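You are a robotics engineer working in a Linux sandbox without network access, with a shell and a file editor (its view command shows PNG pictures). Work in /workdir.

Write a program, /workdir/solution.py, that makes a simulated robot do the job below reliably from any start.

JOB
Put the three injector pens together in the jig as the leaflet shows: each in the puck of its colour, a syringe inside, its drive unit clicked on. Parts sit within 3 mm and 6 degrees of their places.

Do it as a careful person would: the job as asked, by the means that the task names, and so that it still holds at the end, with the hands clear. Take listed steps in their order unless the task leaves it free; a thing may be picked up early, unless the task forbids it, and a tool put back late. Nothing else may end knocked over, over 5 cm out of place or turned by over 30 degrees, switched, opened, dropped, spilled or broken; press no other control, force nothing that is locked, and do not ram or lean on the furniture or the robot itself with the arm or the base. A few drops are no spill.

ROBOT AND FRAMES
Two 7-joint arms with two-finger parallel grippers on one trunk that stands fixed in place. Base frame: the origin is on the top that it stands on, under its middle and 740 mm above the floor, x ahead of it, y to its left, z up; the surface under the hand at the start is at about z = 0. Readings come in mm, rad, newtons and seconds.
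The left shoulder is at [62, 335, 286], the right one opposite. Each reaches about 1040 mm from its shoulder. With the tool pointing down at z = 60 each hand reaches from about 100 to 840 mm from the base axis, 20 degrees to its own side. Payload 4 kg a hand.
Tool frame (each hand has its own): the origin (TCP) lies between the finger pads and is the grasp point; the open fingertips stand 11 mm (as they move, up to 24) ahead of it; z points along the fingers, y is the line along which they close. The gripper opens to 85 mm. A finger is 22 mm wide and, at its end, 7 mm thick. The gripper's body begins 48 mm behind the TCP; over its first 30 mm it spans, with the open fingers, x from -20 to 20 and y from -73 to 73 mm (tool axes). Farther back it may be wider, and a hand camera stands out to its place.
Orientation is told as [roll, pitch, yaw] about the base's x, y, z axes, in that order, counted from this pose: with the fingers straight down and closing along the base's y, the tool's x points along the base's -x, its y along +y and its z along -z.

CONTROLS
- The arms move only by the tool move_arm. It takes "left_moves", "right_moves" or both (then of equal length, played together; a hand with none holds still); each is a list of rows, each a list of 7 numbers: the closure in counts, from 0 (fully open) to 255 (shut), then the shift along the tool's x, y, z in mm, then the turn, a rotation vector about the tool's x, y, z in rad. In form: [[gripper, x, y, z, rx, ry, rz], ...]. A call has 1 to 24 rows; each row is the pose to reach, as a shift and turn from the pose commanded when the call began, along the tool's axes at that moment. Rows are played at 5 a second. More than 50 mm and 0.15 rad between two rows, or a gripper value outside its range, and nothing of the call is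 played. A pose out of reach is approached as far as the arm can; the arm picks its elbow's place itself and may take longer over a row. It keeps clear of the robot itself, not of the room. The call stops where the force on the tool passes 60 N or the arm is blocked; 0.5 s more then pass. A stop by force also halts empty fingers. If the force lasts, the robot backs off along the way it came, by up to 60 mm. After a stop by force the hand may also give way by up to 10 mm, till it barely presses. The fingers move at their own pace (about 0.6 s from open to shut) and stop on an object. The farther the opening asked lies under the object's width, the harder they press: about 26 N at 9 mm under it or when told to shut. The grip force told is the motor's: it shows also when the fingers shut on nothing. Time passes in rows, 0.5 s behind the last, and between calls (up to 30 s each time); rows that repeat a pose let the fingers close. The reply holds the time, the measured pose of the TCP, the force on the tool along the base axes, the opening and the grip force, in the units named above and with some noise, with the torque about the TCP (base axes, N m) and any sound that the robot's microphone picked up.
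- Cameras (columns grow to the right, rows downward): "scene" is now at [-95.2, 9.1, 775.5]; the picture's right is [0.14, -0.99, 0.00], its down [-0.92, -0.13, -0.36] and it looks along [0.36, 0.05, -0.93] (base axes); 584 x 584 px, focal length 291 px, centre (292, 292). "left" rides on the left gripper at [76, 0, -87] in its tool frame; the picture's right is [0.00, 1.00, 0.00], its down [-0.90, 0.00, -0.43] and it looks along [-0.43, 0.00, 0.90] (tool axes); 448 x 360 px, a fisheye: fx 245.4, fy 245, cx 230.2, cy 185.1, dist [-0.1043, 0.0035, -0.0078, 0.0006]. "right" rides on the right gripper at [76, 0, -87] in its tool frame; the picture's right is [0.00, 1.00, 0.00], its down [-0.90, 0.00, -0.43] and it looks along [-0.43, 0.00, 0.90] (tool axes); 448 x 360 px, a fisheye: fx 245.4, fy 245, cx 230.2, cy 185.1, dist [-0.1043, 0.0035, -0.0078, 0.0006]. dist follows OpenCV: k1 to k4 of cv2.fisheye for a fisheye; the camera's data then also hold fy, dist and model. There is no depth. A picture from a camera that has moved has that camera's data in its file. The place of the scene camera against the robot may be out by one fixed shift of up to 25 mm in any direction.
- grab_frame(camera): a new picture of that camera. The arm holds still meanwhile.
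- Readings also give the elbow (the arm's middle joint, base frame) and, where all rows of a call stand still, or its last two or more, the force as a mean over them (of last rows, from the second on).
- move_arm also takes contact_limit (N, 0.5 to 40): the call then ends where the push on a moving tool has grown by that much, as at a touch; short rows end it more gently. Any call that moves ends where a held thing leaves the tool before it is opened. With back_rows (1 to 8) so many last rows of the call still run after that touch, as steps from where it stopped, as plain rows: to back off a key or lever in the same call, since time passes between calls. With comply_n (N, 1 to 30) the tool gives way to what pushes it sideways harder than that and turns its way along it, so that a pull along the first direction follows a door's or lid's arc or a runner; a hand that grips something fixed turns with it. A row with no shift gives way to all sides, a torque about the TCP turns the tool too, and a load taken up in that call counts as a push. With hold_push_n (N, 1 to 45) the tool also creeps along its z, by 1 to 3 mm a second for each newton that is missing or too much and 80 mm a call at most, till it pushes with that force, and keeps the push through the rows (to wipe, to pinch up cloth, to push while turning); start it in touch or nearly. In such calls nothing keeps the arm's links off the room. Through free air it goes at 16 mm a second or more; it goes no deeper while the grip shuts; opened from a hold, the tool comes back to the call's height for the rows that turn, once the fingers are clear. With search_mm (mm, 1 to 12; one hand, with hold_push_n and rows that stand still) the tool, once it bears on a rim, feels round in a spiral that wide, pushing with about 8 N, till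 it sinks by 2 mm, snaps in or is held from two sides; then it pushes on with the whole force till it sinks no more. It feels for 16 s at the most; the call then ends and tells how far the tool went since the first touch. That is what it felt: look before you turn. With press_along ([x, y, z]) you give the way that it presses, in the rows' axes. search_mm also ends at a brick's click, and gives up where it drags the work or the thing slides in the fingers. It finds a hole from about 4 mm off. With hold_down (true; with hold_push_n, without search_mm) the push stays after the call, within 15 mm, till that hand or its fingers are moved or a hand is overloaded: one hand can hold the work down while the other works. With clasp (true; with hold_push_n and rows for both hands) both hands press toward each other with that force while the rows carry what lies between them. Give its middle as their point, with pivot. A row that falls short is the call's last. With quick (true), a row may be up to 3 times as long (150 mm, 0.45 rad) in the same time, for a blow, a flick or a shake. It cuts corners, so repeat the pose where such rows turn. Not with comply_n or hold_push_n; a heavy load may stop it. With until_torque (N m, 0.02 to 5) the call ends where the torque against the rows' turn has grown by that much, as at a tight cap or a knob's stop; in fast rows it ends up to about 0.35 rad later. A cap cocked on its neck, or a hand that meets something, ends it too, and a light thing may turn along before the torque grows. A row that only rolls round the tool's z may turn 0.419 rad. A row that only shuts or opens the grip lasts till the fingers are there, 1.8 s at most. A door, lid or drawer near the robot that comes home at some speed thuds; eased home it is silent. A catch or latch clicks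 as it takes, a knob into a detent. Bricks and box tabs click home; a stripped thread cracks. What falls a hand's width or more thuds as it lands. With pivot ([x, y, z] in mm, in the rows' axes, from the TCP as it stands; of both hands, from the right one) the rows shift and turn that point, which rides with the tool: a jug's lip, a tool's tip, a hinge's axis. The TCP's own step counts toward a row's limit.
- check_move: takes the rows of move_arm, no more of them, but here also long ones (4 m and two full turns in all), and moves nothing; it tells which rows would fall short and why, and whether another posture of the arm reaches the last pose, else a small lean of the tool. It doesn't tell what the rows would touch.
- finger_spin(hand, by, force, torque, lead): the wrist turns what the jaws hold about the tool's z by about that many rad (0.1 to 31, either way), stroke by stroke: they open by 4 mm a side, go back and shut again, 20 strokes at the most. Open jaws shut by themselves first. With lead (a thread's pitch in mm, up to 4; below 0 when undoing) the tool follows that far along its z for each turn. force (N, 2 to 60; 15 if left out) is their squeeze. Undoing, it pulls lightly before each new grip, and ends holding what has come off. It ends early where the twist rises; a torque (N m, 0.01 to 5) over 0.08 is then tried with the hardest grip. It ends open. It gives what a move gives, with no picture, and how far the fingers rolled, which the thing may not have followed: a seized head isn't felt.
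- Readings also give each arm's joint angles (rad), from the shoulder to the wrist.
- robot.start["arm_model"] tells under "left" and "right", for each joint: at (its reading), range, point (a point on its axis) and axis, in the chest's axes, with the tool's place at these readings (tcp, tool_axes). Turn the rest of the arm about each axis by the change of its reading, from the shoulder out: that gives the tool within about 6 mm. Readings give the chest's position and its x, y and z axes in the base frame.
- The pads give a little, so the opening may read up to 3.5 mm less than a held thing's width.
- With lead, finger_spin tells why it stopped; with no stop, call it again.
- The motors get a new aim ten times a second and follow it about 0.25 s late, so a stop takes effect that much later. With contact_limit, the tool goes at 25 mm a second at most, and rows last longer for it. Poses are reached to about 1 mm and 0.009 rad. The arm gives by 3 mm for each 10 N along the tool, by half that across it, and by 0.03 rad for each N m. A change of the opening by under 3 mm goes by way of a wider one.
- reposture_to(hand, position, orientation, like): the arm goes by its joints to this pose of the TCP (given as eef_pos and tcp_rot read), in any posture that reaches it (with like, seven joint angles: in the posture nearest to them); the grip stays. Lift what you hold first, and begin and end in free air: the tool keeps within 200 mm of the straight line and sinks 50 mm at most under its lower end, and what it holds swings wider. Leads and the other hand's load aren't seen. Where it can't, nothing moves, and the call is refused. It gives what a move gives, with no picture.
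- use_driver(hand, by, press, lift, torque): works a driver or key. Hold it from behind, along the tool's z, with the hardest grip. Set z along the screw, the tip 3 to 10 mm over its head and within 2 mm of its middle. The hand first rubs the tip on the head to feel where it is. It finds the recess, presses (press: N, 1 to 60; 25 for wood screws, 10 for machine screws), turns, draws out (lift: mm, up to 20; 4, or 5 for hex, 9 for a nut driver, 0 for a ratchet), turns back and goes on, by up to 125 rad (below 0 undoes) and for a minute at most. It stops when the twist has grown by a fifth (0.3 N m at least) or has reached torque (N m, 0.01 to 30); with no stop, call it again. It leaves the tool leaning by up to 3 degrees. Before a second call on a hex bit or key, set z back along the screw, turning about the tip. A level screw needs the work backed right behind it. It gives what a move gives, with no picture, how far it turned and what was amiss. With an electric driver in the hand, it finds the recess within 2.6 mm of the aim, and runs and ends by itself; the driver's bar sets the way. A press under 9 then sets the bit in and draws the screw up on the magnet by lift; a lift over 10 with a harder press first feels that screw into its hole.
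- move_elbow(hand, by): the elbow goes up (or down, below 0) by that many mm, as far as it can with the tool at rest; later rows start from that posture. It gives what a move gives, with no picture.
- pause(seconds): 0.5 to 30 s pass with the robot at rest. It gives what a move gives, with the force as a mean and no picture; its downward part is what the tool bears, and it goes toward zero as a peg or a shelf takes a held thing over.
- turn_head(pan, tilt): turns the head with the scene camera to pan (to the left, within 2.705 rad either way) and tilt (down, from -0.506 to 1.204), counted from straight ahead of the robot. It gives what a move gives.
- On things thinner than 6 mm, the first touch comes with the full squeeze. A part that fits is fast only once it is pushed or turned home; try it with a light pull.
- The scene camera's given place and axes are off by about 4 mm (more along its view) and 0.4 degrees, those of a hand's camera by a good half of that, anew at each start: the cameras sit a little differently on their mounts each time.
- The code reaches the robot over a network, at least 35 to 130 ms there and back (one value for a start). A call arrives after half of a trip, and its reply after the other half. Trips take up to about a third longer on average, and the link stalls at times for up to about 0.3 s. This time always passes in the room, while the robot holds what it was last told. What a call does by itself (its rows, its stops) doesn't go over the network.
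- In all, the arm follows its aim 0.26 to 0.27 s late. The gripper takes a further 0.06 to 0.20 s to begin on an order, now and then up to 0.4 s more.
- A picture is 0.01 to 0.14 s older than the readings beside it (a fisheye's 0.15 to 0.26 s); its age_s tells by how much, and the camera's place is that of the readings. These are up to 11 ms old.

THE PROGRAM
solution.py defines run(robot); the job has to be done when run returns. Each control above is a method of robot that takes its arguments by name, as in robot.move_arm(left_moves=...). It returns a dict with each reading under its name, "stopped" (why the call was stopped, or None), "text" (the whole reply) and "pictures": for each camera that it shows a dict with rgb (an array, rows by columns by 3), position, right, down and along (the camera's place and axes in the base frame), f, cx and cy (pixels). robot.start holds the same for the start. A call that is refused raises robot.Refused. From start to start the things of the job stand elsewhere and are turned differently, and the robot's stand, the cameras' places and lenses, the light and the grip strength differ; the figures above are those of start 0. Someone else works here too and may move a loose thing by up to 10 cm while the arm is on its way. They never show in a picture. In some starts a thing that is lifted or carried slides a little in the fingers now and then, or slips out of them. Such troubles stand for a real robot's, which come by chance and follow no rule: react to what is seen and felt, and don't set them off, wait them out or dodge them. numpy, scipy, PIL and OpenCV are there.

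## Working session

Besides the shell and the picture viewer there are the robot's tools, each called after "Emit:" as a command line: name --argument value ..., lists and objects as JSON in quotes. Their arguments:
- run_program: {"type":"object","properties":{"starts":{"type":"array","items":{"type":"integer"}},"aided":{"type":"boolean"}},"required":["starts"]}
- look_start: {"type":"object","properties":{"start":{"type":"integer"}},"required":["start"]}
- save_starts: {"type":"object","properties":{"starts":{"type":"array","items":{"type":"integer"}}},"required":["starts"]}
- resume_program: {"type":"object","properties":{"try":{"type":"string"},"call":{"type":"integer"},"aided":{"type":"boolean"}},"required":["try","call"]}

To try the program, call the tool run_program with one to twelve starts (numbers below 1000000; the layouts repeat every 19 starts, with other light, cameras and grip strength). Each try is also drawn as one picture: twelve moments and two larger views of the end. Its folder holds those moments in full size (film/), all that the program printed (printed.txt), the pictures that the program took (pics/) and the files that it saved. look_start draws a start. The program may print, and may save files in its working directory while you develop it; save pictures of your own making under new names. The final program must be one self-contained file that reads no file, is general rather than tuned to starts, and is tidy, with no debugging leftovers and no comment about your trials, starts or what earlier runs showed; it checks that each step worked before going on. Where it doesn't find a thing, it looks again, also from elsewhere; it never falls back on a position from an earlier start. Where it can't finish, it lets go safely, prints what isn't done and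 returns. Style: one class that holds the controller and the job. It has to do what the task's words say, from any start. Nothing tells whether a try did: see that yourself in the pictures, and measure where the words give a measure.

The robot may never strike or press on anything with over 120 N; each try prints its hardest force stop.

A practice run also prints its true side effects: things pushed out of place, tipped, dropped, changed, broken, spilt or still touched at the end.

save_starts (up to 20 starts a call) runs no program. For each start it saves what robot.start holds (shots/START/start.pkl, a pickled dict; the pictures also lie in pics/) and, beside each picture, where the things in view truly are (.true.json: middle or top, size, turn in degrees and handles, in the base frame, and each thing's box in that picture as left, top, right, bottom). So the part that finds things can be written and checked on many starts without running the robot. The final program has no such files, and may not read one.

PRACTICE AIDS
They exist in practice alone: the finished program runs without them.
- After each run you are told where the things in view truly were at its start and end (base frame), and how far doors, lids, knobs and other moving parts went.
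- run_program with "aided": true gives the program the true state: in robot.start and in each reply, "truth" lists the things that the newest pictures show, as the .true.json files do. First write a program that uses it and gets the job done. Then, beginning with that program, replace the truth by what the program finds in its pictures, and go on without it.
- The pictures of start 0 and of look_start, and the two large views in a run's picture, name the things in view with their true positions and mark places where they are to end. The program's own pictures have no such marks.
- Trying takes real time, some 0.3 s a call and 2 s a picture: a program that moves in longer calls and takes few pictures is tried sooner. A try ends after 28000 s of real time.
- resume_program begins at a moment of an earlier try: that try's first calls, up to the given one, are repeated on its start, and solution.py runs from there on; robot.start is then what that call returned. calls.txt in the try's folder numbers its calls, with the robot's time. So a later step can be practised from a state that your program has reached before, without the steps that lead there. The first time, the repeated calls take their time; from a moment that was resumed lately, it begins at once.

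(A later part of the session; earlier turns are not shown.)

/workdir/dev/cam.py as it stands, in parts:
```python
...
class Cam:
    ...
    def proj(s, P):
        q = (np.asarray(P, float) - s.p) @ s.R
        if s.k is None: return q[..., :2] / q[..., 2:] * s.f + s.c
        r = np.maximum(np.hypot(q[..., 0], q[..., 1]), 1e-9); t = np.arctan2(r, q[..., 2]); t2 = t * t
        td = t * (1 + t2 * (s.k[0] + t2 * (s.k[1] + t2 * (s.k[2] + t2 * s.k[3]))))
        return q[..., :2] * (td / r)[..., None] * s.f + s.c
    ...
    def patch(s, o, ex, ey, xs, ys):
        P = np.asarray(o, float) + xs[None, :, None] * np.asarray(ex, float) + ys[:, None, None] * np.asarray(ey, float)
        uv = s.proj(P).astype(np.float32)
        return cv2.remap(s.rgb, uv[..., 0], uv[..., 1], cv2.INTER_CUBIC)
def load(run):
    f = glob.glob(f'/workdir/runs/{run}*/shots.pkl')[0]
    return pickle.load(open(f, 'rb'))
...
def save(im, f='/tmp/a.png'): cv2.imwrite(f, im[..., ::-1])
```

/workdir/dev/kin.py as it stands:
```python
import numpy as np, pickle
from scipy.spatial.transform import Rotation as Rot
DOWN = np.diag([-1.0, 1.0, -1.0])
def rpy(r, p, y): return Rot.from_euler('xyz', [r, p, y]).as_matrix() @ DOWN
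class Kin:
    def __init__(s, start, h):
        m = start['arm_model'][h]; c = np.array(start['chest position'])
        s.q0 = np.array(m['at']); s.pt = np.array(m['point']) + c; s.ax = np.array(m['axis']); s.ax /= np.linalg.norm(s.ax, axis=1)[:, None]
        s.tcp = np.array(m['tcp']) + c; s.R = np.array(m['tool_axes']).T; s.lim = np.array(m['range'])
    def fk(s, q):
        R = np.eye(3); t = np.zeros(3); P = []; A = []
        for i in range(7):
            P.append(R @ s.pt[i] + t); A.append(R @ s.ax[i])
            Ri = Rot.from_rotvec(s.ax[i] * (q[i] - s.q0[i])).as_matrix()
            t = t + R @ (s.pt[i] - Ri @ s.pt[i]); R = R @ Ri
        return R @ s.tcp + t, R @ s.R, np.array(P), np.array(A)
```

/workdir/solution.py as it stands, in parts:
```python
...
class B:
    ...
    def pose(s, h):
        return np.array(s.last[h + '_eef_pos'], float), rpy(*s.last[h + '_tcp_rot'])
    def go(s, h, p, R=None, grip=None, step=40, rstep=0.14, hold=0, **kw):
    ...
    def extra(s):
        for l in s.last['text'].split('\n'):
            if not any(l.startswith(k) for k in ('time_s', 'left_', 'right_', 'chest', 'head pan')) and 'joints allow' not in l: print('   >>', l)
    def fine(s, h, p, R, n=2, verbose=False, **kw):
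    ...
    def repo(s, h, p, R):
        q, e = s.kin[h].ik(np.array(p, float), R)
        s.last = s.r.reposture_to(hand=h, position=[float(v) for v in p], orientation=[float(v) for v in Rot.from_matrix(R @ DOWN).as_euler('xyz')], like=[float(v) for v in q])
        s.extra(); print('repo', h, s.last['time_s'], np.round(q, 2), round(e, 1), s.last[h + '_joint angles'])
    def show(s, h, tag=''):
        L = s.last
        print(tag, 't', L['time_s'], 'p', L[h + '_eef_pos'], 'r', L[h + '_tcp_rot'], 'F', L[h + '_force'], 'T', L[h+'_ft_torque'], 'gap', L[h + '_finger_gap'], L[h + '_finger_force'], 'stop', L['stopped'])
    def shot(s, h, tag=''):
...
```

View /tmp/a.png

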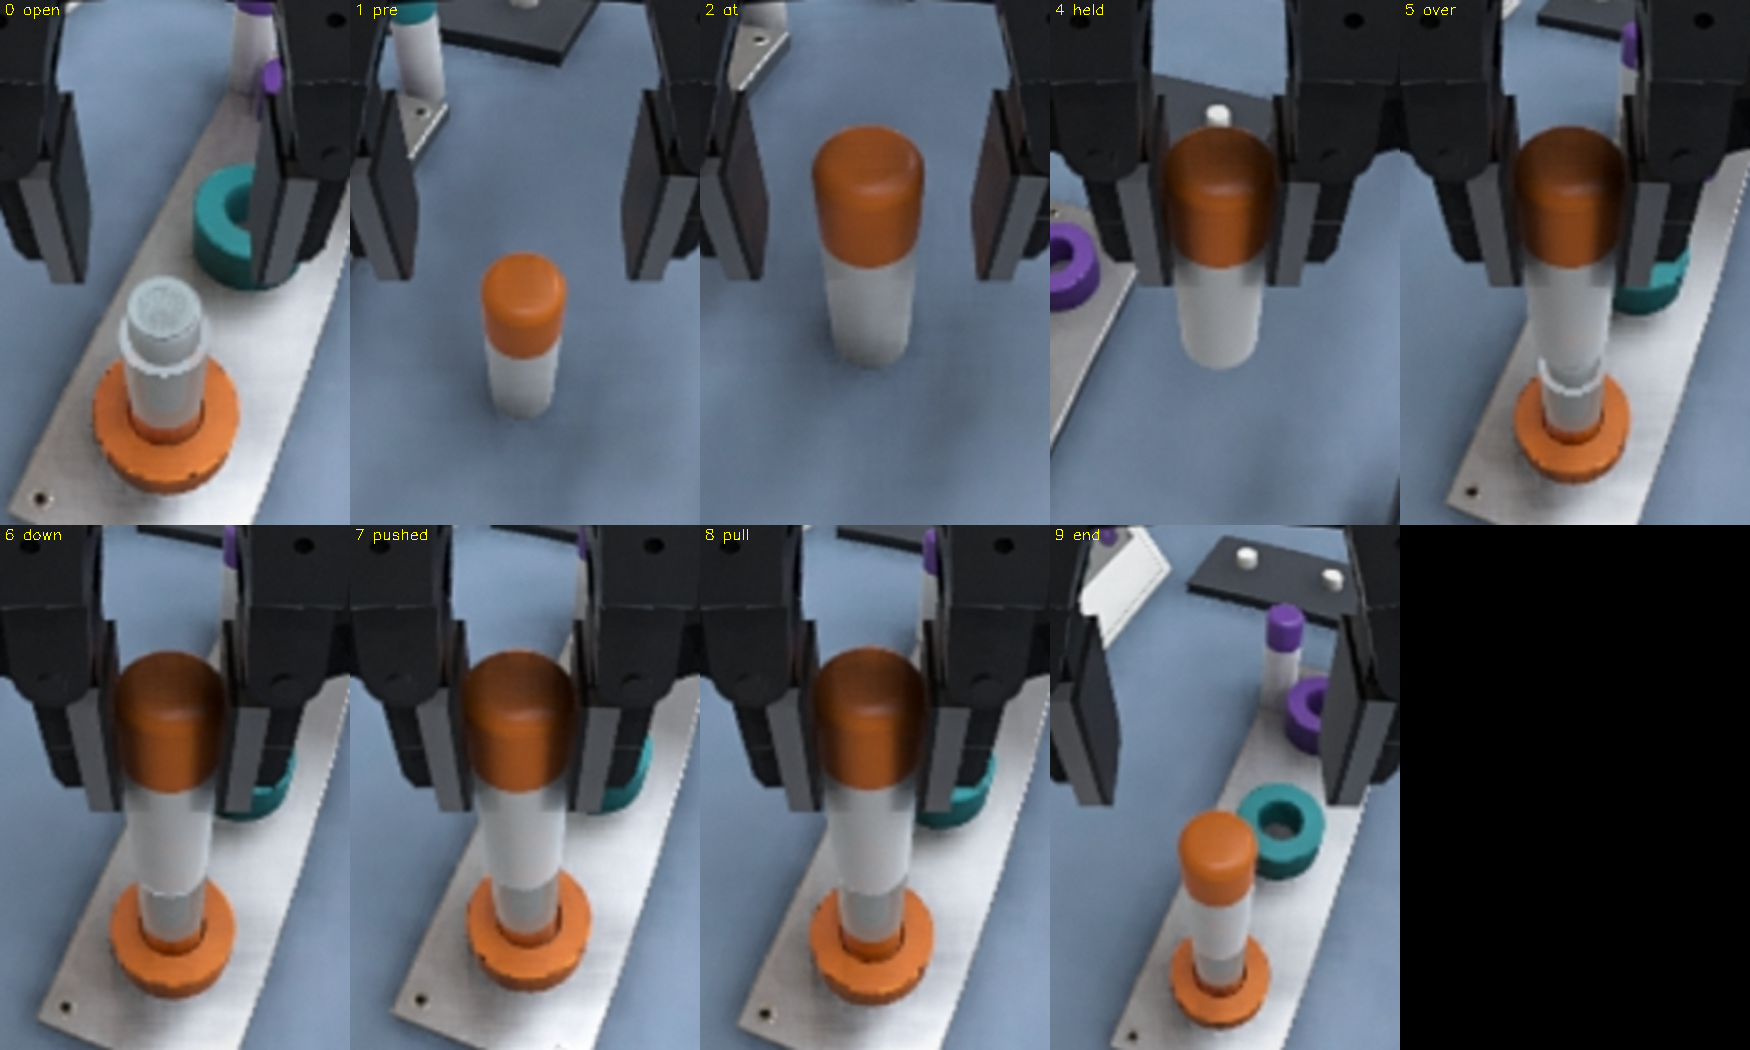

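Emit:
save_starts --starts '[19,20,21,22,23,24,25,26,27,28,29,30,31,32,33,34,35,36,37,38]'

```text
shots/19: start.pkl, pics/000_scene.true.json, pics/000_right.true.json, pics/000_left.true.json
shots/20: start.pkl, pics/000_scene.true.json, pics/000_right.true.json, pics/000_left.true.json
shots/21: start.pkl, pics/000_scene.true.json, pics/000_right.true.json, pics/000_left.true.json
shots/22: start.pkl, pics/000_scene.true.json, pics/000_right.true.json, pics/000_left.true.json
shots/23: start.pkl, pics/000_scene.true.json, pics/000_right.true.json, pics/000_left.true.json
shots/24: start.pkl, pics/000_scene.true.json, pics/000_right.true.json, pics/000_left.true.json
shots/25: start.pkl, pics/000_scene.true.json, pics/000_right.true.json, pics/000_left.true.json
shots/26: start.pkl, pics/000_scene.true.json, pics/000_right.true.json, pics/000_left.true.json
shots/27: start.pkl, pics/000_scene.true.json, pics/000_right.true.json, pics/000_left.true.json
shots/28: start.pkl, pics/000_scene.true.json, pics/000_right.true.json, pics/000_left.true.json
shots/29: start.pkl, pics/000_scene.true.json, pics/000_right.true.json, pics/000_left.true.json
shots/30: start.pkl, pics/000_scene.true.json, pics/000_right.true.json, pics/000_left.true.json
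shots/31: start.pkl, pics/000_scene.true.json, pics/000_right.true.json, pics/000_left.true.json
shots/32: start.pkl, pics/000_scene.true.json, pics/000_right.true.json, pics/000_left.true.json
shots/33: start.pkl, pics/000_scene.true.json, pics/000_right.true.json, pics/000_left.true.json
shots/34: start.pkl, pics/000_scene.true.json, pics/000_right.true.json, pics/000_left.true.json
shots/35: start.pkl, pics/000_scene.true.json, pics/000_right.true.json, pics/000_left.true.json
shots/36: start.pkl, pics/000_scene.true.json, pics/000_right.true.json, pics/000_left.true.json
shots/37: start.pkl, pics/000_scene.true.json, pics/000_right.true.json, pics/000_left.true.json
shots/38: start.pkl, pics/000_scene.true.json, pics/000_right.true.json, pics/000_left.true.json
```

```bash
cd /workdir/dev; python3 - <<'EOF'
from cam import *
import json
np.set_printoptions(precision=2,suppress=True,linewidth=170)
rows=[];tiles=[]
for st in range(39):
    d=pickle.load(open(f'../shots/{st}/start.pkl','rb'))
    for h in ('right','scene'):
        c=Cam(d['pictures'][h]); im=c.rgb
        hsv=cv2.cvtColor(im,cv2.COLOR_RGB2HSV_FULL).astype(float)
        g=np.stack(np.meshgrid(np.arange(120,420,8),np.arange(-450,450,8),[0]),-1).reshape(-1,3)
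        uv=np.round(c.proj(g)).astype(int); ok=(uv>=0).all(1)&(uv[:,0]<im.shape[1])&(uv[:,1]<im.shape[0])
        px=im[uv[ok,1],uv[ok,0]]; px=px[px.max(1)>40]
        if h=='right': print(st,h,np.median(px,0),'f',d['pictures']['scene']['f'],c.f,c.c,c.k[:2]) if st%3==0 else None
    tiles.append(cv2.resize(d['pictures']['right']['rgb'][:200][::-1,::-1],None,fx=.8,fy=.8,interpolation=cv2.INTER_AREA))
tiles=tiles[9:39]
save(np.vstack([np.hstack(tiles[i:i+5]) for i in range(0,30,5)]))
EOF
```

```text
0 right [131. 153. 178.] f 290.7 [245.4 245. ] [230.2 185.1] [-0.1  0. ]
3 right [148. 165. 176.] f 227.0 [245.4 245. ] [230.2 185.1] [-0.1  0. ]
6 right [112. 124. 139.] f 223.7 [245.4 245. ] [230.2 185.1] [-0.1  0. ]
9 right [ 96. 105. 122.] f 284.8 [245.4 245. ] [230.2 185.1] [-0.1  0. ]
12 right [113. 121. 135.] f 230.2 [245.4 245. ] [230.2 185.1] [-0.1  0. ]
15 right [110. 124. 132.] f 293.1 [245.4 245. ] [230.2 185.1] [-0.1  0. ]
18 right [110. 124. 141.] f 250.5 [245.4 245. ] [230.2 185.1] [-0.1  0. ]
21 right [120. 129. 145.] f 220.9 [245.4 245. ] [230.2 185.1] [-0.1  0. ]
24 right [122. 135. 152.] f 219.3 [245.4 245. ] [230.2 185.1] [-0.1  0. ]
27 right [133. 147. 160.] f 255.5 [245.4 245. ] [230.2 185.1] [-0.1  0. ]
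30 right [113. 128. 140.] f 286.7 [245.4 245. ] [230.2 185.1] [-0.1  0. ]
33 right [144. 154. 158.] f 232.1 [245.4 245. ] [230.2 185.1] [-0.1  0. ]
36 right [130. 143. 159.] f 284.5 [245.4 245. ] [230.2 185.1] [-0.1  0. ]
```

View /tmp/a.png

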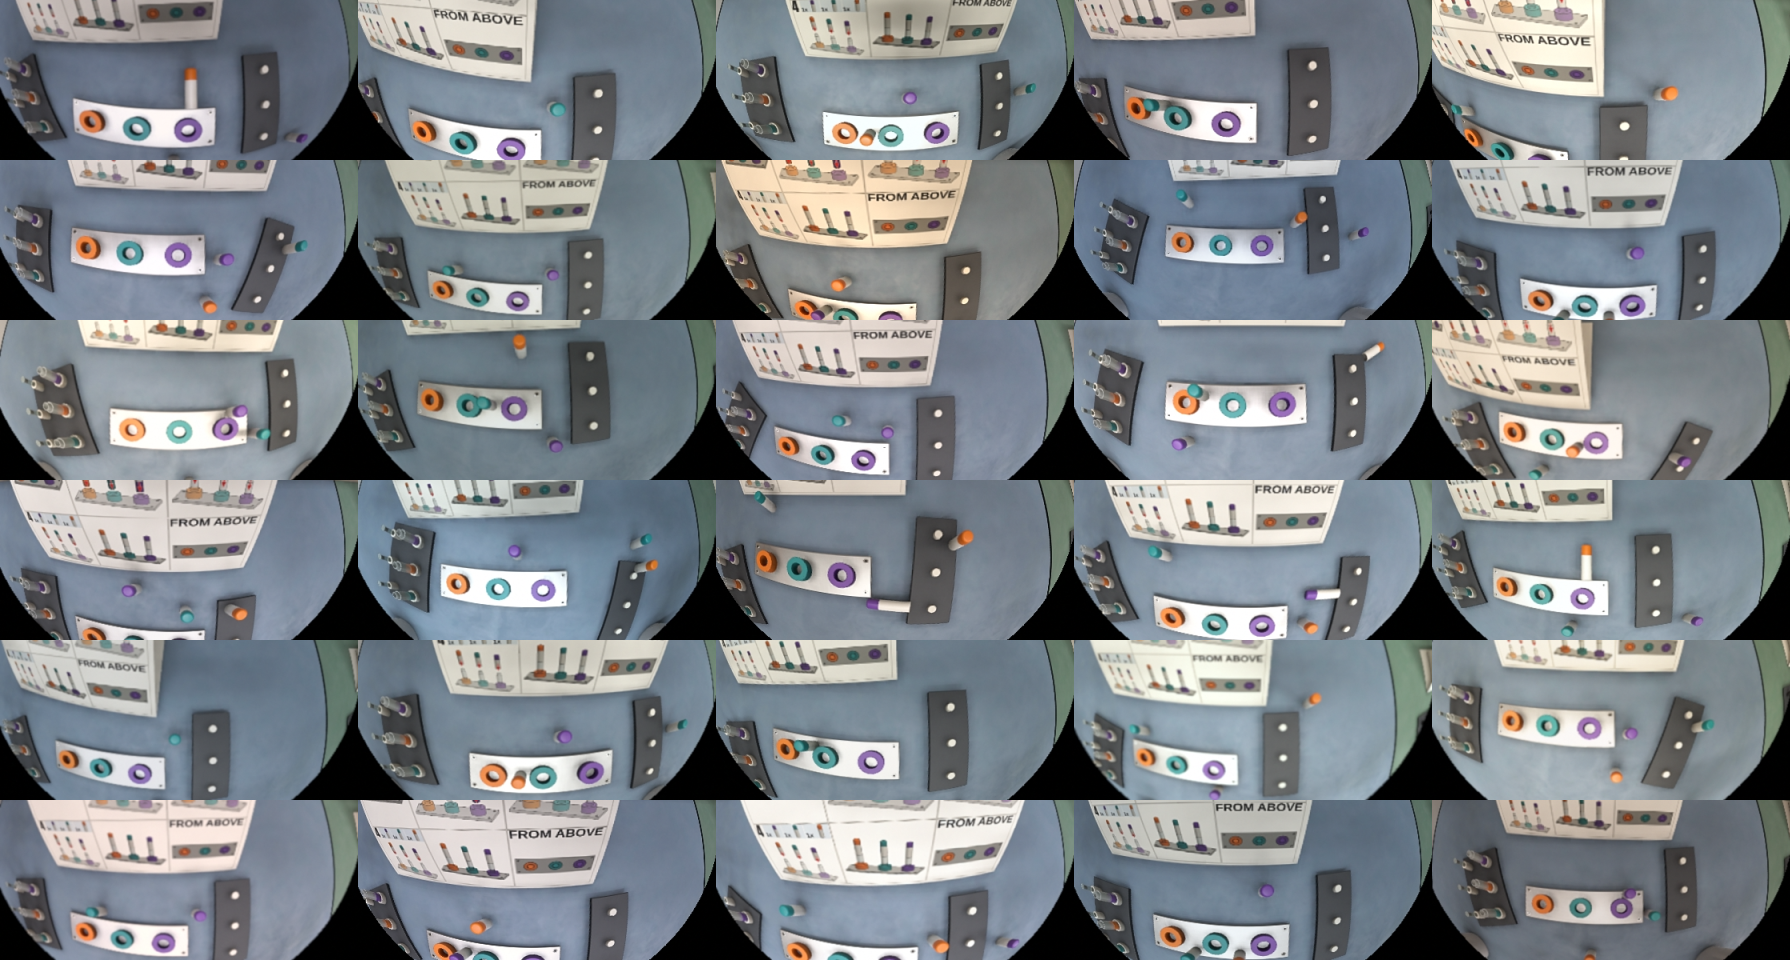

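```bash
cd /workdir/dev; python3 - <<'EOF'
from cam import *
import json
np.set_printoptions(precision=2,suppress=True,linewidth=170)
from collections import defaultdict
D=defaultdict(list)
def samp(c,P):
    uv=c.proj(np.array(P,float)); u,v=np.round(uv).astype(int)
    if not(5<u<c.rgb.shape[1]-5 and 5<v<c.rgb.shape[0]-5): return None
    if c.k is not None and (np.hypot(u-230,v-185)>225 or v>200): return None
    return c.rgb[v,u].astype(float)
for st in range(39):
    d=pickle.load(open(f'../shots/{st}/start.pkl','rb'))
    for h in ('right','left'):
        c=Cam(d['pictures'][h]); im=c.rgb
        T=json.load(open(f'../shots/{st}/pics/000_{h}.true.json'))['things']
        g=np.stack(np.meshgrid(np.arange(120,400,8),np.arange(-480,480,8),[0]),-1).reshape(-1,3)
        uv=np.round(c.proj(g)).astype(int); ok=(uv>=0).all(1)&(uv[:,0]<im.shape[1])&(uv[:,1]<200)
        px=im[uv[ok,1],uv[ok,0]]; px=px[px.max(1)>40]
        if len(px)<300: continue
        ref=np.median(px,0)
        def add(k,P):
            v=samp(c,P)
            if v is not None:
                l=np.log((v+8)/(ref+8)); D[k].append([l[0]-l[1],l[2]-l[1],l.mean()])
        for t in T:
            C=np.array(t['centre']); v=c.p-C; v[2]=0; n=np.linalg.norm(v); v/=n
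            if 'drive unit' in t['name'] and 'board' not in t['name'] and t['tilt']==0:
                add(t['name'],C+[0,0,35])
                if n>130: add('body',C+[0,0,-8]+v*10)
            if 'pen shell' in t['name'] and n>130: add(t['name'],C+[0,0,-17]+v*10); add('shellbody',C+[0,0,15]+v*10)
            if 'shell board' in t['name']:
                a=np.radians(t['yaw']); add('board',C+[0,0,-12]+35*np.array([-np.sin(a),np.cos(a),0]))
            if 'leaflet' in t['name']: add('leaf',C+[-96+6,0,-133+12])
        for P in g[::97]: add('table',P)
for k,v in D.items():
    v=np.array(v); print(k.ljust(18),len(v),*[np.percentile(v[:,i],[3,15,50,85,97]) for i in range(3)])
EOF
```

```text
orange pen shell   48 [0.27 0.49 0.65 0.7  0.72] [-0.75 -0.7  -0.61 -0.37 -0.21] [-0.81 -0.71 -0.62 -0.51 -0.21]
shellbody          108 [0.04 0.08 0.1  0.15 0.24] [-0.2  -0.15 -0.13 -0.1  -0.06] [-0.39 -0.31 -0.22 -0.09 -0.  ]
teal pen shell     31 [-0.55 -0.51 -0.37 -0.29 -0.02] [-0.17 -0.14 -0.12 -0.09 -0.09] [-0.87 -0.8  -0.72 -0.66 -0.55]
purple pen shell   49 [0.19 0.27 0.4  0.46 0.49] [0.03 0.17 0.42 0.49 0.55] [-0.84 -0.8  -0.68 -0.55 -0.44]
teal drive unit    54 [-0.89 -0.77 -0.62 -0.47 -0.31] [-0.11 -0.1  -0.09 -0.08 -0.07] [-0.35 -0.24 -0.13  0.02  0.13]
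body               100 [0.07 0.1  0.12 0.14 0.25] [-0.19 -0.15 -0.12 -0.1  -0.08] [-0.32 -0.21 -0.11  0.    0.29]
purple drive unit  37 [0.35 0.36 0.4  0.47 0.53] [0.33 0.36 0.43 0.52 0.59] [-0.19 -0.12  0.04  0.1   0.15]
leaf               77 [0.09 0.11 0.13 0.13 0.14] [-0.16 -0.15 -0.14 -0.12 -0.1 ] [0.26 0.38 0.44 0.5  0.53]
board              68 [0.06 0.08 0.09 0.1  0.11] [-0.1  -0.08 -0.07 -0.06 -0.04] [-0.68 -0.62 -0.42 -0.31 -0.21]
table              1835 [-0.04 -0.02  0.    0.1   0.2 ] [-0.15 -0.09 -0.    0.01  0.03] [-0.7  -0.38  0.    0.1   0.48]
orange drive unit  30 [0.38 0.49 0.59 0.69 0.73] [-1.12 -0.94 -0.7  -0.51 -0.38] [-0.24 -0.2   0.01  0.17  0.26]
```

```bash
cd /workdir/dev; cat > a1.py <<'EOF'
import pickle
from types import SimpleNamespace as Rec
import cv2
import numpy as np
from scipy.spatial.transform import Rotation as Rot

UP = np.array([0.0, 0.0, 1.0])
DOWN = np.diag([-1.0, 1.0, -1.0])
SIDE = {"left": 1, "right": -1}
COLOURS = ("orange", "teal", "purple")
CHROMA = {"orange": (0.6, -0.7), "teal": (-0.6, -0.09), "purple": (0.42, 0.43)}
UPPER_ARM, FOREARM, WRIST = 420.8, 314.3, 309.5
LENGTH = {"shell": 90.0, "syringe": 80.0, "drive": 74.0}
RADIUS = {"shell": 10.5, "syringe": 7.5, "drive": 10.5}
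TIP = 24.0

def unit(v):
    return v / np.maximum(np.linalg.norm(v, axis=-1, keepdims=True), 1e-9)
def turn(v):
    return Rot.from_rotvec(v).as_matrix()
def swing(a, b):
    c = np.cross(a, b)
    return unit(c) * np.arctan2(np.linalg.norm(c), a @ b)
def tool(yaw, pitch=0.0):
    yaw, pitch = np.broadcast_arrays(yaw, pitch)
    return Rot.from_euler("ZY", np.stack([yaw, pitch], -1)).as_matrix() @ DOWN
def wrap(a):
    return (a + np.pi) % (2 * np.pi) - np.pi

def hand_spheres(gap):
    h = gap / 2
    tip = 11 + (np.sqrt(57.15 ** 2 - (h - 4.6) ** 2) - 42.8) * 0.92
    half = [(x, h + 3.5, tip - z, 4) for x in (-7, 0, 7) for z in (4, 12, 20, 28, 36)]
    half += [(x, y, tip, 0) for x in (-11, 11) for y in (h, h + 7)]
    half += [(x, h + 9, tip - z, 6) for x in (-4, 4) for z in (22, 34)]
    for t in np.linspace(0, 1, 4):
        half += [(x, h + 8 + t * (4.7 - h), tip - 45 + t * (-32 - tip), 7) for x in (-13, 13)]
        half += [(x, h + 25 + t * (37 - h), tip - 49 + t * (-31 - tip), 7) for x in (-7, 7)]
    half += [(0, h + 16, tip - 46, 9), (0, 18, -68, 20), (0, 48, -80, 14), (62, 22, -165, 26)]
    middle = [(0, 0, -68, 20), (0, 0, -110, 40), (76, 0, -97, 24), (48, 0, -118, 18)]
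    middle += [(0, 0, z, 48) for z in (-160, -210, -260, -310)]
    half = np.array(half, float)
    return np.vstack([half, half * (1, -1, 1, 1), middle])

class Job:
    def __init__(self, robot):
        self.robot = robot; self.state = robot.start
        self.gap = {h: 85.0 for h in SIDE}
        self.shoulder = {h: np.array([60.0, 330.0 * s, 286.0]) for h, s in SIDE.items()}
        self.parts = []; self.shots = []; self.known = {}
    def log(self, *a): print("%6.1f" % self.state["time_s"], *a)
    def pose(self, hand):
        return np.array(self.state[hand + "_eef_pos"], float), Rot.from_euler("xyz", self.state[hand + "_tcp_rot"]).as_matrix() @ DOWN
    def joints(self, hand, p, R):
        v = p - WRIST * R[..., 2] - self.shoulder[hand]
        d = np.linalg.norm(v, axis=-1); c = np.clip(d, 120, 734)
        azimuth = np.arctan2(v[..., 1], v[..., 0])
        elbow = np.arccos((c * c - UPPER_ARM ** 2 - FOREARM ** 2) / (2 * UPPER_ARM * FOREARM))
        lift = np.arccos(v[..., 2] / d) - np.arccos((UPPER_ARM ** 2 + c * c - FOREARM ** 2) / (2 * UPPER_ARM * c))
        M = np.swapaxes(tool(azimuth, lift + elbow) @ DOWN, -1, -2) @ R @ np.diag([-1.0, -1, 1])
        s = SIDE[hand]
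        q = np.stack([-s * azimuth, lift, 0 * d, elbow, s * np.arctan2(M[..., 1, 2], M[..., 0, 2]), np.arccos(np.clip(M[..., 2, 2], -1, 1)), s * np.arctan2(M[..., 2, 1], -M[..., 2, 0])], -1)
        room = np.min([(d - 255) / 80, (722 - d) / 80, (q[..., 5] - 0.2) / 0.3, (1.9 - q[..., 5]) / 0.3, (1.9 - abs(q[..., 4])) / 0.5, (2.65 - abs(q[..., 6])) / 0.5, (2.3 - abs(azimuth)) / 0.5], axis=0)
        return q, room
    def counts(self, hand):
        return float(np.interp(self.gap[hand], [0, 35.5, 52.6, 85], [255, 150, 100, 0]))
    def play(self, hand, poses, hold=0, **options):
        poses = list(poses) + [poses[-1]] * hold
        while poses:
            p0, R0 = self.pose(hand)
            rows = [[self.counts(hand), *map(float, R0.T @ (p - p0)), *map(float, Rot.from_matrix(R0.T @ R).as_rotvec())] for p, R in poses[:24]]
            self.state = self.robot.move_arm(**{hand + "_moves": rows}, **options)
            for l in self.state['text'].split('\n'):
                if not any(l.startswith(k) for k in ('time_s', 'left_', 'right_', 'chest', 'head pan')) and 'joints allow' not in l and 'as much as was asked' not in l: self.log('   >>', l)
            if self.state["stopped"]: return False
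            poses = poses[24:]
        return True
    def line(self, hand, p, R=None, step=30.0, hold=0, **options):
        p0, R0 = self.pose(hand); R = R0 if R is None else R
        w = Rot.from_matrix(R @ R0.T).as_rotvec()
        n = int(np.ceil(max(np.linalg.norm(p - p0) / step, np.linalg.norm(w) / 0.12, 1)))
        return self.play(hand, [(p0 + (p - p0) * t, turn(w * t) @ R0) for t in np.arange(1, n + 1) / n], hold, **options)
    def settle(self, hand, p, R, tol=0.5, tries=3):
        for _ in range(tries):
            p0, R0 = self.pose(hand)
            if np.linalg.norm((p0 - p)[:2]) < tol and abs(p0[2] - p[2]) < 1.5: break
            self.line(hand, p, R, hold=1)
    def grip(self, hand, gap):
        self.gap[hand] = gap
        self.play(hand, [self.pose(hand)], hold=1)
    def describe(self, hand, p, R, wrist_angle):
        v = p - WRIST * R[:, 2] - self.shoulder[hand]
        azimuth = np.arctan2(v[1], v[0]); lean = swing(-UP, R[:, 2])
        x = turn(-lean) @ R[:, 0]
        guess = azimuth + np.pi - SIDE[hand] * wrist_angle
        return np.array([azimuth, np.hypot(*v[:2]), guess + wrap(np.arctan2(-x[1], -x[0]) - guess), *lean[:2]])
    def travel(self, hand, p, R, height):
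        p0, R0 = self.pose(hand); height = max(height, p[2], p0[2])
        a = self.describe(hand, p0, R0, self.state[hand + "_joint angles"][6])
        b = self.describe(hand, p, R, self.joints(hand, p, R)[0][6])
        def at(t):
            azimuth, radius, yaw, *lean = a + (b - a) * t
            Q = turn([*lean, 0]) @ tool(yaw)
            xy = self.shoulder[hand][:2] + radius * np.array([np.cos(azimuth), np.sin(azimuth)]) + WRIST * Q[:2, 2]
            return np.array([*xy, height]), Q
        def eased(n): return (1 - np.cos(np.pi * np.arange(1, n + 1) / max(n, 1))) / 2
        pts = np.array([at(t)[0] for t in np.linspace(0, 1, 21)])
        length = np.linalg.norm(np.diff(pts, axis=0), axis=1).max() * 20
        n = int(np.ceil(max(length / 28, (abs(b[2] - a[2]) + np.linalg.norm(b[3:] - a[3:])) / 0.088, 1)))
        poses = [(p0 + UP * (height - p0[2]) * t, R0) for t in eased(int(np.ceil((height - p0[2] - 2) / 28)))]
        poses += [at(t) for t in eased(n)]
        poses += [(p + UP * (height - p[2]) * (1 - t), R) for t in eased(int(np.ceil((height - p[2]) / 28)))]
        ok = self.play(hand, poses)
        if ok and abs(self.state[hand + "_joint angles"][2]) > 0.5:
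            q = self.state[hand + "_joint angles"]; t = self.state['time_s']
            self.state = self.robot.move_elbow(hand=hand, by=300)
            self.log('elbow', q[2], '->', self.state[hand + "_joint angles"][2], round(self.state['time_s'] - t, 1), np.round(self.pose(hand)[0] - p, 1))
        return ok
    def home(self, hand):
        return np.array([230.0, 660.0 * SIDE[hand], 330.0])
    def park(self, hand):
        if np.linalg.norm(self.pose(hand)[0] - self.home(hand)) < 20: return
        yaw = SIDE[hand] * (1.1 + np.pi - np.clip(self.state[hand + "_joint angles"][6], -1.5, 1.5))
        self.travel(hand, self.home(hand), tool(yaw), 330)
    def ready(self, hand):
        p, R = self.pose(hand)
        self.line(hand, np.array([p[0], p[1], 380.0]), R)
        q = self.state[hand + "_joint angles"]
        p = np.array([330.0, 520.0 * SIDE[hand], 380.0]); R = tool(SIDE[hand] * (0.6 + np.pi - np.sign(q[6]) * 1.5))
        self.state = self.robot.reposture_to(hand=hand, position=p.tolist(), orientation=Rot.from_matrix(R @ DOWN).as_euler("xyz").tolist(), like=self.joints(hand, p, R)[0].tolist())
        self.log('ready', hand, self.state[hand + "_joint angles"], np.round(self.joints(hand, p, R)[0], 2))
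    def distance(self, P, skip=None):
        d = P[..., 2].copy()
        rods = [(q.foot, q.axis, LENGTH[q.kind], RADIUS[q.kind]) for q in self.parts if q is not skip]
        rods += [(np.array([*xy, 0.0]), UP, 34, 22.5) for xy in self.pucks.values()]
        rods += [(s * (1, 1, 0), UP, 340, 52) for s in self.shoulder.values()] + [(0 * UP, UP, 750, 55)]
        for foot, axis, length, radius in rods:
            v = P - foot; s = v @ axis
            a = np.sqrt(np.maximum((v * v).sum(-1) - s * s, 0)) - radius; b = np.abs(s - length / 2) - length / 2
            d = np.minimum(d, np.hypot(np.maximum(a, 0), np.maximum(b, 0)) + np.minimum(np.maximum(a, b), 0))
        for centre, yaw, size in self.slabs:
            q = np.abs((P - centre) @ turn(UP * yaw)) - np.array(size) / 2
            d = np.minimum(d, np.linalg.norm(np.maximum(q, 0), axis=-1) + np.minimum(q.max(-1), 0))
        v = (P - self.leaflet[0]) @ turn(UP * self.leaflet[1])
        return np.minimum(d, np.max([-0.89 * v[..., 0] + 0.45 * v[..., 2], np.abs(v[..., 1]) - 215, v[..., 2] - 268], axis=0))
    def clearance(self, p, R, gap, skip=None):
        S = hand_spheres(gap)
        P = p[:, None] + S[:, :3] @ np.swapaxes(R, -1, -2)
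        return (self.distance(P, skip) - S[:, 3]).min(-1)
    def options(self, hand, kind, foot, pitch, grip_at, depth, skip):
        yaw = np.radians(np.arange(0, 360, 10.0)); R = tool(yaw, pitch)
        p = foot + UP * grip_at - depth * R[..., 2]
        room = np.minimum(self.joints(hand, p, R)[1], self.joints(hand, p * (1, 1, 0) + UP * 240, R)[1])
        gap = 2 * RADIUS[kind] + 20
        clear = self.clearance(p, R, gap, skip)
        cost = 3 * np.maximum(1 - room, 0) ** 2 + 6 * np.maximum(1 - clear / 20, 0) ** 2 + 100 * ((room < 0) | (clear < 2))
        return cost, p, R, clear, self.joints(hand, p, R)[0][:, 6], gap
    def plan(self, part, goal):
        grip_at, depth = {"shell": (60, 5), "syringe": (79.3, 11), "drive": (60, 5)}[part.kind]
        best = None
        for hand in SIDE:
            for pitch in np.radians([0, 15, -15, 30, -30, 45, -45]):
                c1, p1, R1, k1, w1, gap = self.options(hand, part.kind, part.foot, pitch, grip_at, depth, part)
                c2, p2, R2, k2, w2, gap = self.options(hand, part.kind, goal, pitch, grip_at, depth, part.onto if hasattr(part, 'onto') else part)
                c = c1[:, None] + c2 + 0.3 * np.abs(w1[:, None] - w2) + 0.1 * np.abs(w1 - self.state[hand + "_joint angles"][6])[:, None] + 4 * abs(pitch) + 0.5 * (hand != self.busy)
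                i, j = np.unravel_index(c.argmin(), c.shape)
                if best is None or c[i, j] < best.cost:
                    best = Rec(cost=c[i, j], hand=hand, p=p1[i], R=R1[i], p2=p2[j], R2=R2[j], gap=gap, info=np.round([np.degrees(pitch), i * 10, j * 10, k1[i], k2[j]]))
        return best
    def shot(self, cam, tag=''):
        g = self.robot.grab_frame(camera=cam)
        self.shots.append({**self.state, **g, 'tag': tag, 'hand': cam})
        for t in g['truth']:
            c = np.array(t['centre'])
            if 'board' in t['name'] or 'leaflet' in t['name']:
                old = self.known.get(t['name'])
                if old is not None and np.linalg.norm(old['centre'] - c) > 1.5: self.log('MOVED', t['name'], old['centre'], old['yaw'], c, t['yaw'])
                self.known[t['name']] = t; continue
            kind = [k for k in LENGTH if k in t['name']][0]
            same = [q for q in self.parts if q.name == t['name']]
            if kind == 'syringe' and len(same) < 3 and all(np.linalg.norm(q.c - c) > 5 for q in same): same = []
            if not same:
                q = Rec(name=t['name'], kind=kind, c=c, colour=t['name'].split()[0], axis=UP, done=False, held=False); self.parts.append(q)
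            else:
                q = min(same, key=lambda q: np.linalg.norm(q.c - c))
                if kind == 'syringe' and c[2] > 70 and any(s.held for s in same): q = [s for s in same if s.held][0]
                if np.linalg.norm(q.c - c) > 2.5 and not q.held: self.log('MOVED', q.name, q.c, c, t['tilt'])
            q.c = c; q.foot = c - UP * LENGTH[kind] / 2; q.tilt = t['tilt']
        K = self.known
        self.slabs = [(np.array([*K[n]['centre'][:2], 6.0]), np.radians(K[n]['yaw']), [*K[n]['size'][:2], 12]) for n in K if 'board' in n]
        if 'leaflet' in K: self.leaflet = (np.array([K['leaflet']['centre'][0] - 96, K['leaflet']['centre'][1], 0]), np.radians(K['leaflet']['yaw'] + 90))
        return g['pictures'][cam]
    def find_pucks(self, pics):
        from_cam = [Cam(p) for p in pics]; self.pucks = {}
        xs, ys = np.arange(150, 480, 1.0), np.arange(-350, 250, 1.0)
        k = np.hypot(*np.meshgrid(np.arange(-30, 31), np.arange(-30, 31))); K = ((k > 12) & (k < 22)) * 1.0; K = K / K.sum() - ((k > 24) & (k < 29)) / ((k > 24) & (k < 29)).sum() * .5
        for colour in COLOURS:
            tot = 0
            for c in from_cam:
                im = c.patch([0, 0, 34], [1, 0, 0], [0, 1, 0], xs, ys).astype(float); ref = np.median(im[im.max(-1) > 40], 0)
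                l = np.log((im + 8) / (ref + 8)); ab = np.stack([l[..., 0] - l[..., 1], l[..., 2] - l[..., 1]], -1)
                m = np.array(CHROMA[colour]); t = ab @ m / (m @ m); off = np.linalg.norm(ab - t[..., None] * m, axis=-1)
                tot = tot + cv2.filter2D(((t > .45) & (off < .25) & (im.max(-1) > 25)) * 1.0, -1, K)
            j, i = np.unravel_index(tot.argmax(), tot.shape); self.pucks[colour] = np.array([xs[i], ys[j]])
    def inhand(self, hand, part, tag):
        self.shot(hand, tag + ' ' + part.name); p, R = self.pose(hand)
        self.log(tag, part.name, 'in hand', np.round(R.T @ (part.c - p), 1), 'tilt', part.tilt, 'gap', self.state[hand + '_finger_gap'], self.state[hand + '_finger_force'])
        return R.T @ (part.c - p)
    def carry(self, part, goal, kind):
        for attempt in range(3):
            if part.tilt > 10: self.log('lying', part.name); return
            g = self.plan(part, goal); hand = g.hand
            self.log('plan', part.name, part.c, hand, round(g.cost, 1), g.info)
            if g.cost > 90: return
            if hand != self.busy: self.park(self.busy); self.busy = hand
            self.gap[hand] = g.gap; c = part.c
            self.travel(hand, g.p + UP * 50, g.R, 210); self.settle(hand, g.p + UP * 50, g.R, 1.0); self.shot(hand, 'hover ' + part.name)
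            if np.linalg.norm(c - part.c) > 2: continue
            self.line(hand, g.p, g.R, step=12, hold=1); self.settle(hand, g.p, g.R); self.shot(hand, 'at ' + part.name)
            if np.linalg.norm(c - part.c) > 2: continue
            break
        self.grip(hand, 0); part.held = True; h0 = self.inhand(hand, part, 'shut')
        self.line(hand, g.p + UP * 45, g.R, step=8)
        p2 = g.p2 + UP * {'shell': 30, 'syringe': 72, 'drive': 22, 'stand': 10}[kind]
        self.travel(hand, p2, g.R2, 245 if kind == 'drive' else 205); self.settle(hand, p2, g.R2)
        h1 = self.inhand(hand, part, 'over')
        if self.state[hand + '_finger_gap'] < 5:
            self.log('LOST', part.name, part.c, part.tilt); part.held = False; self.grip(hand, 45); self.shot('scene', 'lost'); self.log('LOST', part.name, part.c, part.tilt); return
        if np.linalg.norm(h1 - h0) > 2: self.log('SLID', np.round(h1 - h0, 1)); d = g.R2 @ (h1 - h0); g.p2 = g.p2 - d; self.settle(hand, p2 - d, g.R2)
        self.line(hand, g.p2 - UP * (0 if kind == 'syringe' else 3), g.R2, step=4, contact_limit=3)
        left = self.pose(hand)[0][2] - g.p2[2]; self.log('down', round(left, 1), np.round(self.pose(hand)[0] - g.p2, 1))
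        if left > 5 and kind != 'stand':
            self.play(hand, [self.pose(hand)], hold=2, hold_push_n=8, search_mm=4, press_along=(g.R2.T @ -UP).tolist())
            self.log('searched', np.round(self.pose(hand)[0] - g.p2, 1)); self.inhand(hand, part, 'searched')
            if kind == 'syringe': self.line(hand, g.p2, g.R2, step=4, contact_limit=3)
        if kind == 'drive':
            self.play(hand, [self.pose(hand)], hold=10, hold_push_n=16, press_along=(g.R2.T @ -UP).tolist()); self.log('pushed', self.state[hand + '_force'], np.round(self.pose(hand)[0] - g.p2, 1))
            self.line(hand, self.pose(hand)[0] + UP * 4, g.R2)
        self.grip(hand, g.gap); self.line(hand, self.pose(hand)[0] + UP * 60, g.R2, hold=1); self.shot(hand, 'placed ' + part.name); part.held = False; part.done = kind != 'stand'
        self.log('placed', part.name, part.c, part.tilt)
    def run(self):
        for hand in SIDE: self.ready(hand)
        pics = []
        for hand in SIDE:
            self.park([h for h in SIDE if h != hand][0])
            for y, yaw in ((100 * SIDE[hand], 1.57), (-100 * SIDE[hand], -1.57)):
                self.travel(hand, np.array([310.0, y, 300]), tool(yaw * SIDE[hand], 0), 300); self.play(hand, [self.pose(hand)]); pics.append(self.shot(hand, 'survey'))
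        self.busy = hand; self.shot('scene', 'survey'); self.find_pucks(pics); self.log(self.pucks)
        self.travel(hand, np.array([300.0, -520, 250]), tool(0.8), 250); self.shot(hand, 'survey')
        get = lambda kind, colour=None: [q for q in self.parts if q.kind == kind and colour in (None, q.colour) and not q.done]
        for d in get('drive'):
            if min(np.linalg.norm(d.c[:2] - xy) for xy in self.pucks.values()) < 100:
                G = np.stack(np.meshgrid(np.arange(130, 450, 10.0), np.arange(-300, 200, 10.0), [20.0]), -1).reshape(-1, 3)
                ok = (self.distance(G, d) > 19.9) & (np.min([np.linalg.norm(G[:, :2] - xy, axis=1) for xy in self.pucks.values()], 0) > 115)
                ok &= np.min([np.linalg.norm(G[:, :2] - q.c[:2], axis=1) for q in self.parts if q is not d], 0) > 70
                ok &= G[:, 0] < self.leaflet[0][0] - 50
                G = G[ok]; self.carry(d, G[np.linalg.norm(G - d.c, axis=1).argmin()] * (1, 1, 0), 'stand')
        for c in COLOURS: self.carry(get('shell', c)[0], np.array([*self.pucks[c], 10.0]), 'shell')
        shells = {q.colour: q for q in self.parts if q.kind == 'shell' and q.done}
        for c in shells:
            s = get('syringe')[0]; s.onto = shells[c]; self.carry(s, shells[c].foot + UP * 26.5, 'syringe'); s.done = True
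        for c in shells:
            for s in get('drive', c): s.onto = shells[c]; self.carry(s, shells[c].foot + UP * 78, 'drive')
        self.park(self.busy); self.shot('scene', 'end')
def run(robot):
    j = Job(robot)
    try: j.run()
    finally: pickle.dump(j.shots, open('shots.pkl', 'wb'))
EOF
cat cam.py a1.py > ../solution.py; cd ..; python3 - <<'EOF'
import pickle,sys
sys.path.insert(0,'dev')
exec(open('solution.py').read())
from kin import Kin
d=pickle.load(open('shots/0/start.pkl','rb'))
j=Job(Rec(start=d))
for h in SIDE:
    k=Kin(d,h)
    for p,R in ((np.array([300.,50,80]),tool(2.,.4)),(np.array([350.,-50,180]),tool(-1.,-.3))):
        q,room=j.joints(h,p,R); t,Q,_,_=k.fk(q); print(np.round(q,2),round(room,2),np.round(t-p,1),np.abs(Q-R).max().round(3))
EOF
```

```text
[ 0.73  0.43  0.    2.45 -2.18  0.19  2.57] -0.57 [-0.2 -0.9 -0.2] 0.0
[ 0.9   0.36  0.    1.92 -0.06  0.57 -3.  ] -0.7 [-0.8 -0.9 -0.3] 0.0
[ 1.2   0.79  0.    1.55  0.32  1.11 -2.53] 0.25 [-1.1  0.4 -0.4] 0.0
[0.98 0.44 0.   1.78 0.32 1.06 0.99] 2.64 [-0.9  0.6 -0.4] 0.0
```

Emit:
run_program --starts '[18]' --aided true

```text
start 18: the program crashed; ended at 51 s after 21 calls; force stops 0; side effects: none; picture: runs/010_start18/film.png
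truly, at the start (base frame, mm): orange pen shell middle [248.0, 185.0, 57.0], turned 91.0 degrees; filled pen syringe middle [317.0, 255.0, 52.0], turned 91.0 degrees; teal pen shell middle [178.0, 184.0, 57.0], turned 91.0 degrees; filled pen syringe middle [247.0, 255.0, 52.0], turned 91.0 degrees; purple pen shell middle [318.0, 185.0, 57.0], turned 91.0 degrees; filled pen syringe middle [177.0, 254.0, 52.0], turned 91.0 degrees; orange drive unit middle [246.0, -93.0, 47.0], turned 30.0 degrees; teal drive unit middle [242.0, -9.0, 47.0], turned -73.0 degrees; purple drive unit middle [378.0, -136.0, 37.0], turned 142.0 degrees; leaflet middle [525.0, 10.0, 133.0], turned -89.0 degrees; shell board middle [247.0, 220.0, 24.0], turned -89.0 degrees; drive unit board middle [300.0, -280.0, 12.0], turned -90.0 degrees
truly, at the end (base frame, mm): orange pen shell middle [248.0, 185.0, 57.0], turned 91.0 degrees; filled pen syringe middle [317.0, 255.0, 52.0], turned 91.0 degrees; teal pen shell middle [178.0, 184.0, 57.0], turned 91.0 degrees; filled pen syringe middle [247.0, 255.0, 52.0], turned 91.0 degrees; purple pen shell middle [318.0, 185.0, 57.0], turned 91.0 degrees; filled pen syringe middle [177.0, 254.0, 52.0], turned 91.0 degrees; orange drive unit middle [246.0, -93.0, 47.0], turned 30.0 degrees; teal drive unit middle [242.0, -9.0, 47.0], turned -73.0 degrees; purple drive unit middle [378.0, -136.0, 37.0], turned 142.0 degrees; leaflet middle [525.0, 10.0, 133.0], turned -89.0 degrees; drive unit board middle [300.0, -280.0, 12.0], turned -90.0 degrees; shell board middle [247.0, 220.0, 24.0], turned -89.0 degrees
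   9.0 ready left [-0.588, 0.037, 0.031, 1.588, 0.0, 1.515, 1.52] [-0.61  0.04  0.    1.59  0.    1.52  1.51]
  13.7 ready right [-0.517, 0.037, 0.105, 1.588, -0.003, 1.517, 1.518] [-0.61  0.04  0.    1.59 -0.    1.52  1.51]
  21.5 elbow -0.583 -> -0.583 0.9 [1.  0.8 3.1]
  43.3 elbow 0.641 -> 0.641 0.9 [ 0.4 -3.2  0.4]
  50.7 elbow -0.56 -> -0.56 0.9 [ 0.4  1.3 -1.3]
Traceback (most recent call last):
  File "solution.py", line 313, in run
    try: j.run()
         ~~~~~^^
  File "solution.py", line 293, in run
    self.travel(hand, np.array([310.0, y, 300]), tool(yaw * SIDE[hand], 0), 300); self.play(hand, [self.pose(hand)]); pics.append(self.shot(hand, 'survey'))
                                                                                                                                  ~~~~~~~~~^^^^^^^^^^^^^^^^
  File "solution.py", line 225, in shot
    kind = [k for k in LENGTH if k in t['name']][0]
           ~~~~~~~~~~~~~~~~~~~~~~~~~~~~~~~~~~~~~^^^
IndexError: list index out of range
```

```bash
cd /workdir; cat runs/009*/printed.txt | sed 's/, /,/g; s/  */ /g' | cut -c1-150 | grep -v -E "^ ?[0-9.]+ (shut)"
```

```text
cat: 'runs/009*/printed.txt': No such file or directory
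```

```bash
cd /workdir/dev; python3 - <<'EOF'
from cam import *
S=load('010')
print({t['name']:t['centre'] for t in S[-1]['truth']})
for s in S:
    print(s['hand'],s[s['hand']+'_joint angles'],s[s['hand']+'_elbow'],s[s['hand']+'_eef_pos'])
s=open('a1.py').read()
s=s.replace("            kind = [k for k in LENGTH if k in t['name']][0]","            if not any(k in t['name'] for k in ('pen shell', 'pen syringe', 'drive unit')): continue\n            kind = [k for k in LENGTH if k in t['name']][0]")
s=s.replace("            if 'board' in t['name'] or 'leaflet' in t['name']:","            if abs(c[1]) > 620: continue\n            if 'board' in t['name'] or 'leaflet' in t['name']:")
s=s.replace("self.state = self.robot.move_elbow(hand=hand, by=300)","e0 = self.state[hand + '_elbow']; self.state = self.robot.move_elbow(hand=hand, by=60); self.log(e0, self.state[hand + '_elbow'], [l for l in self.state['text'].split('\\n') if 'elbow' in l and '_elbow' not in l])")
open('a1.py','w').write(s)
EOF
cat cam.py a1.py > ../solution.py
```

```text
{'orange pen shell': [248.0, 185.0, 57.0], 'filled pen syringe': [177.0, 254.0, 52.0], 'teal pen shell': [178.0, 184.0, 57.0], 'purple pen shell': [318.0, 185.0, 57.0], 'orange drive unit': [246.0, -93.0, 47.0], 'teal drive unit': [242.0, -9.0, 47.0], 'purple drive unit': [378.0, -136.0, 37.0], 'test vial': [305.0, 815.0, 39.0], 'leaflet': [525.0, 10.0, 133.0], 'drive unit board': [300.0, -280.0, 12.0], 'shell board': [247.0, 220.0, 24.0]}
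left [0.215, 0.129, -0.583, 1.759, 0.07, 1.276, 0.754] [109.6, 323.7, 703.4] [311.1, 100.8, 303.1]
left [0.99, 0.464, -0.091, 1.279, 0.044, 1.401, -2.646] [168.8, 173.2, 664.0] [309.2, -99.3, 299.3]
right [0.241, 0.131, -0.56, 1.77, 0.068, 1.258, 0.749] [111.9, -324.3, 702.1] [310.4, -98.7, 298.7]
```

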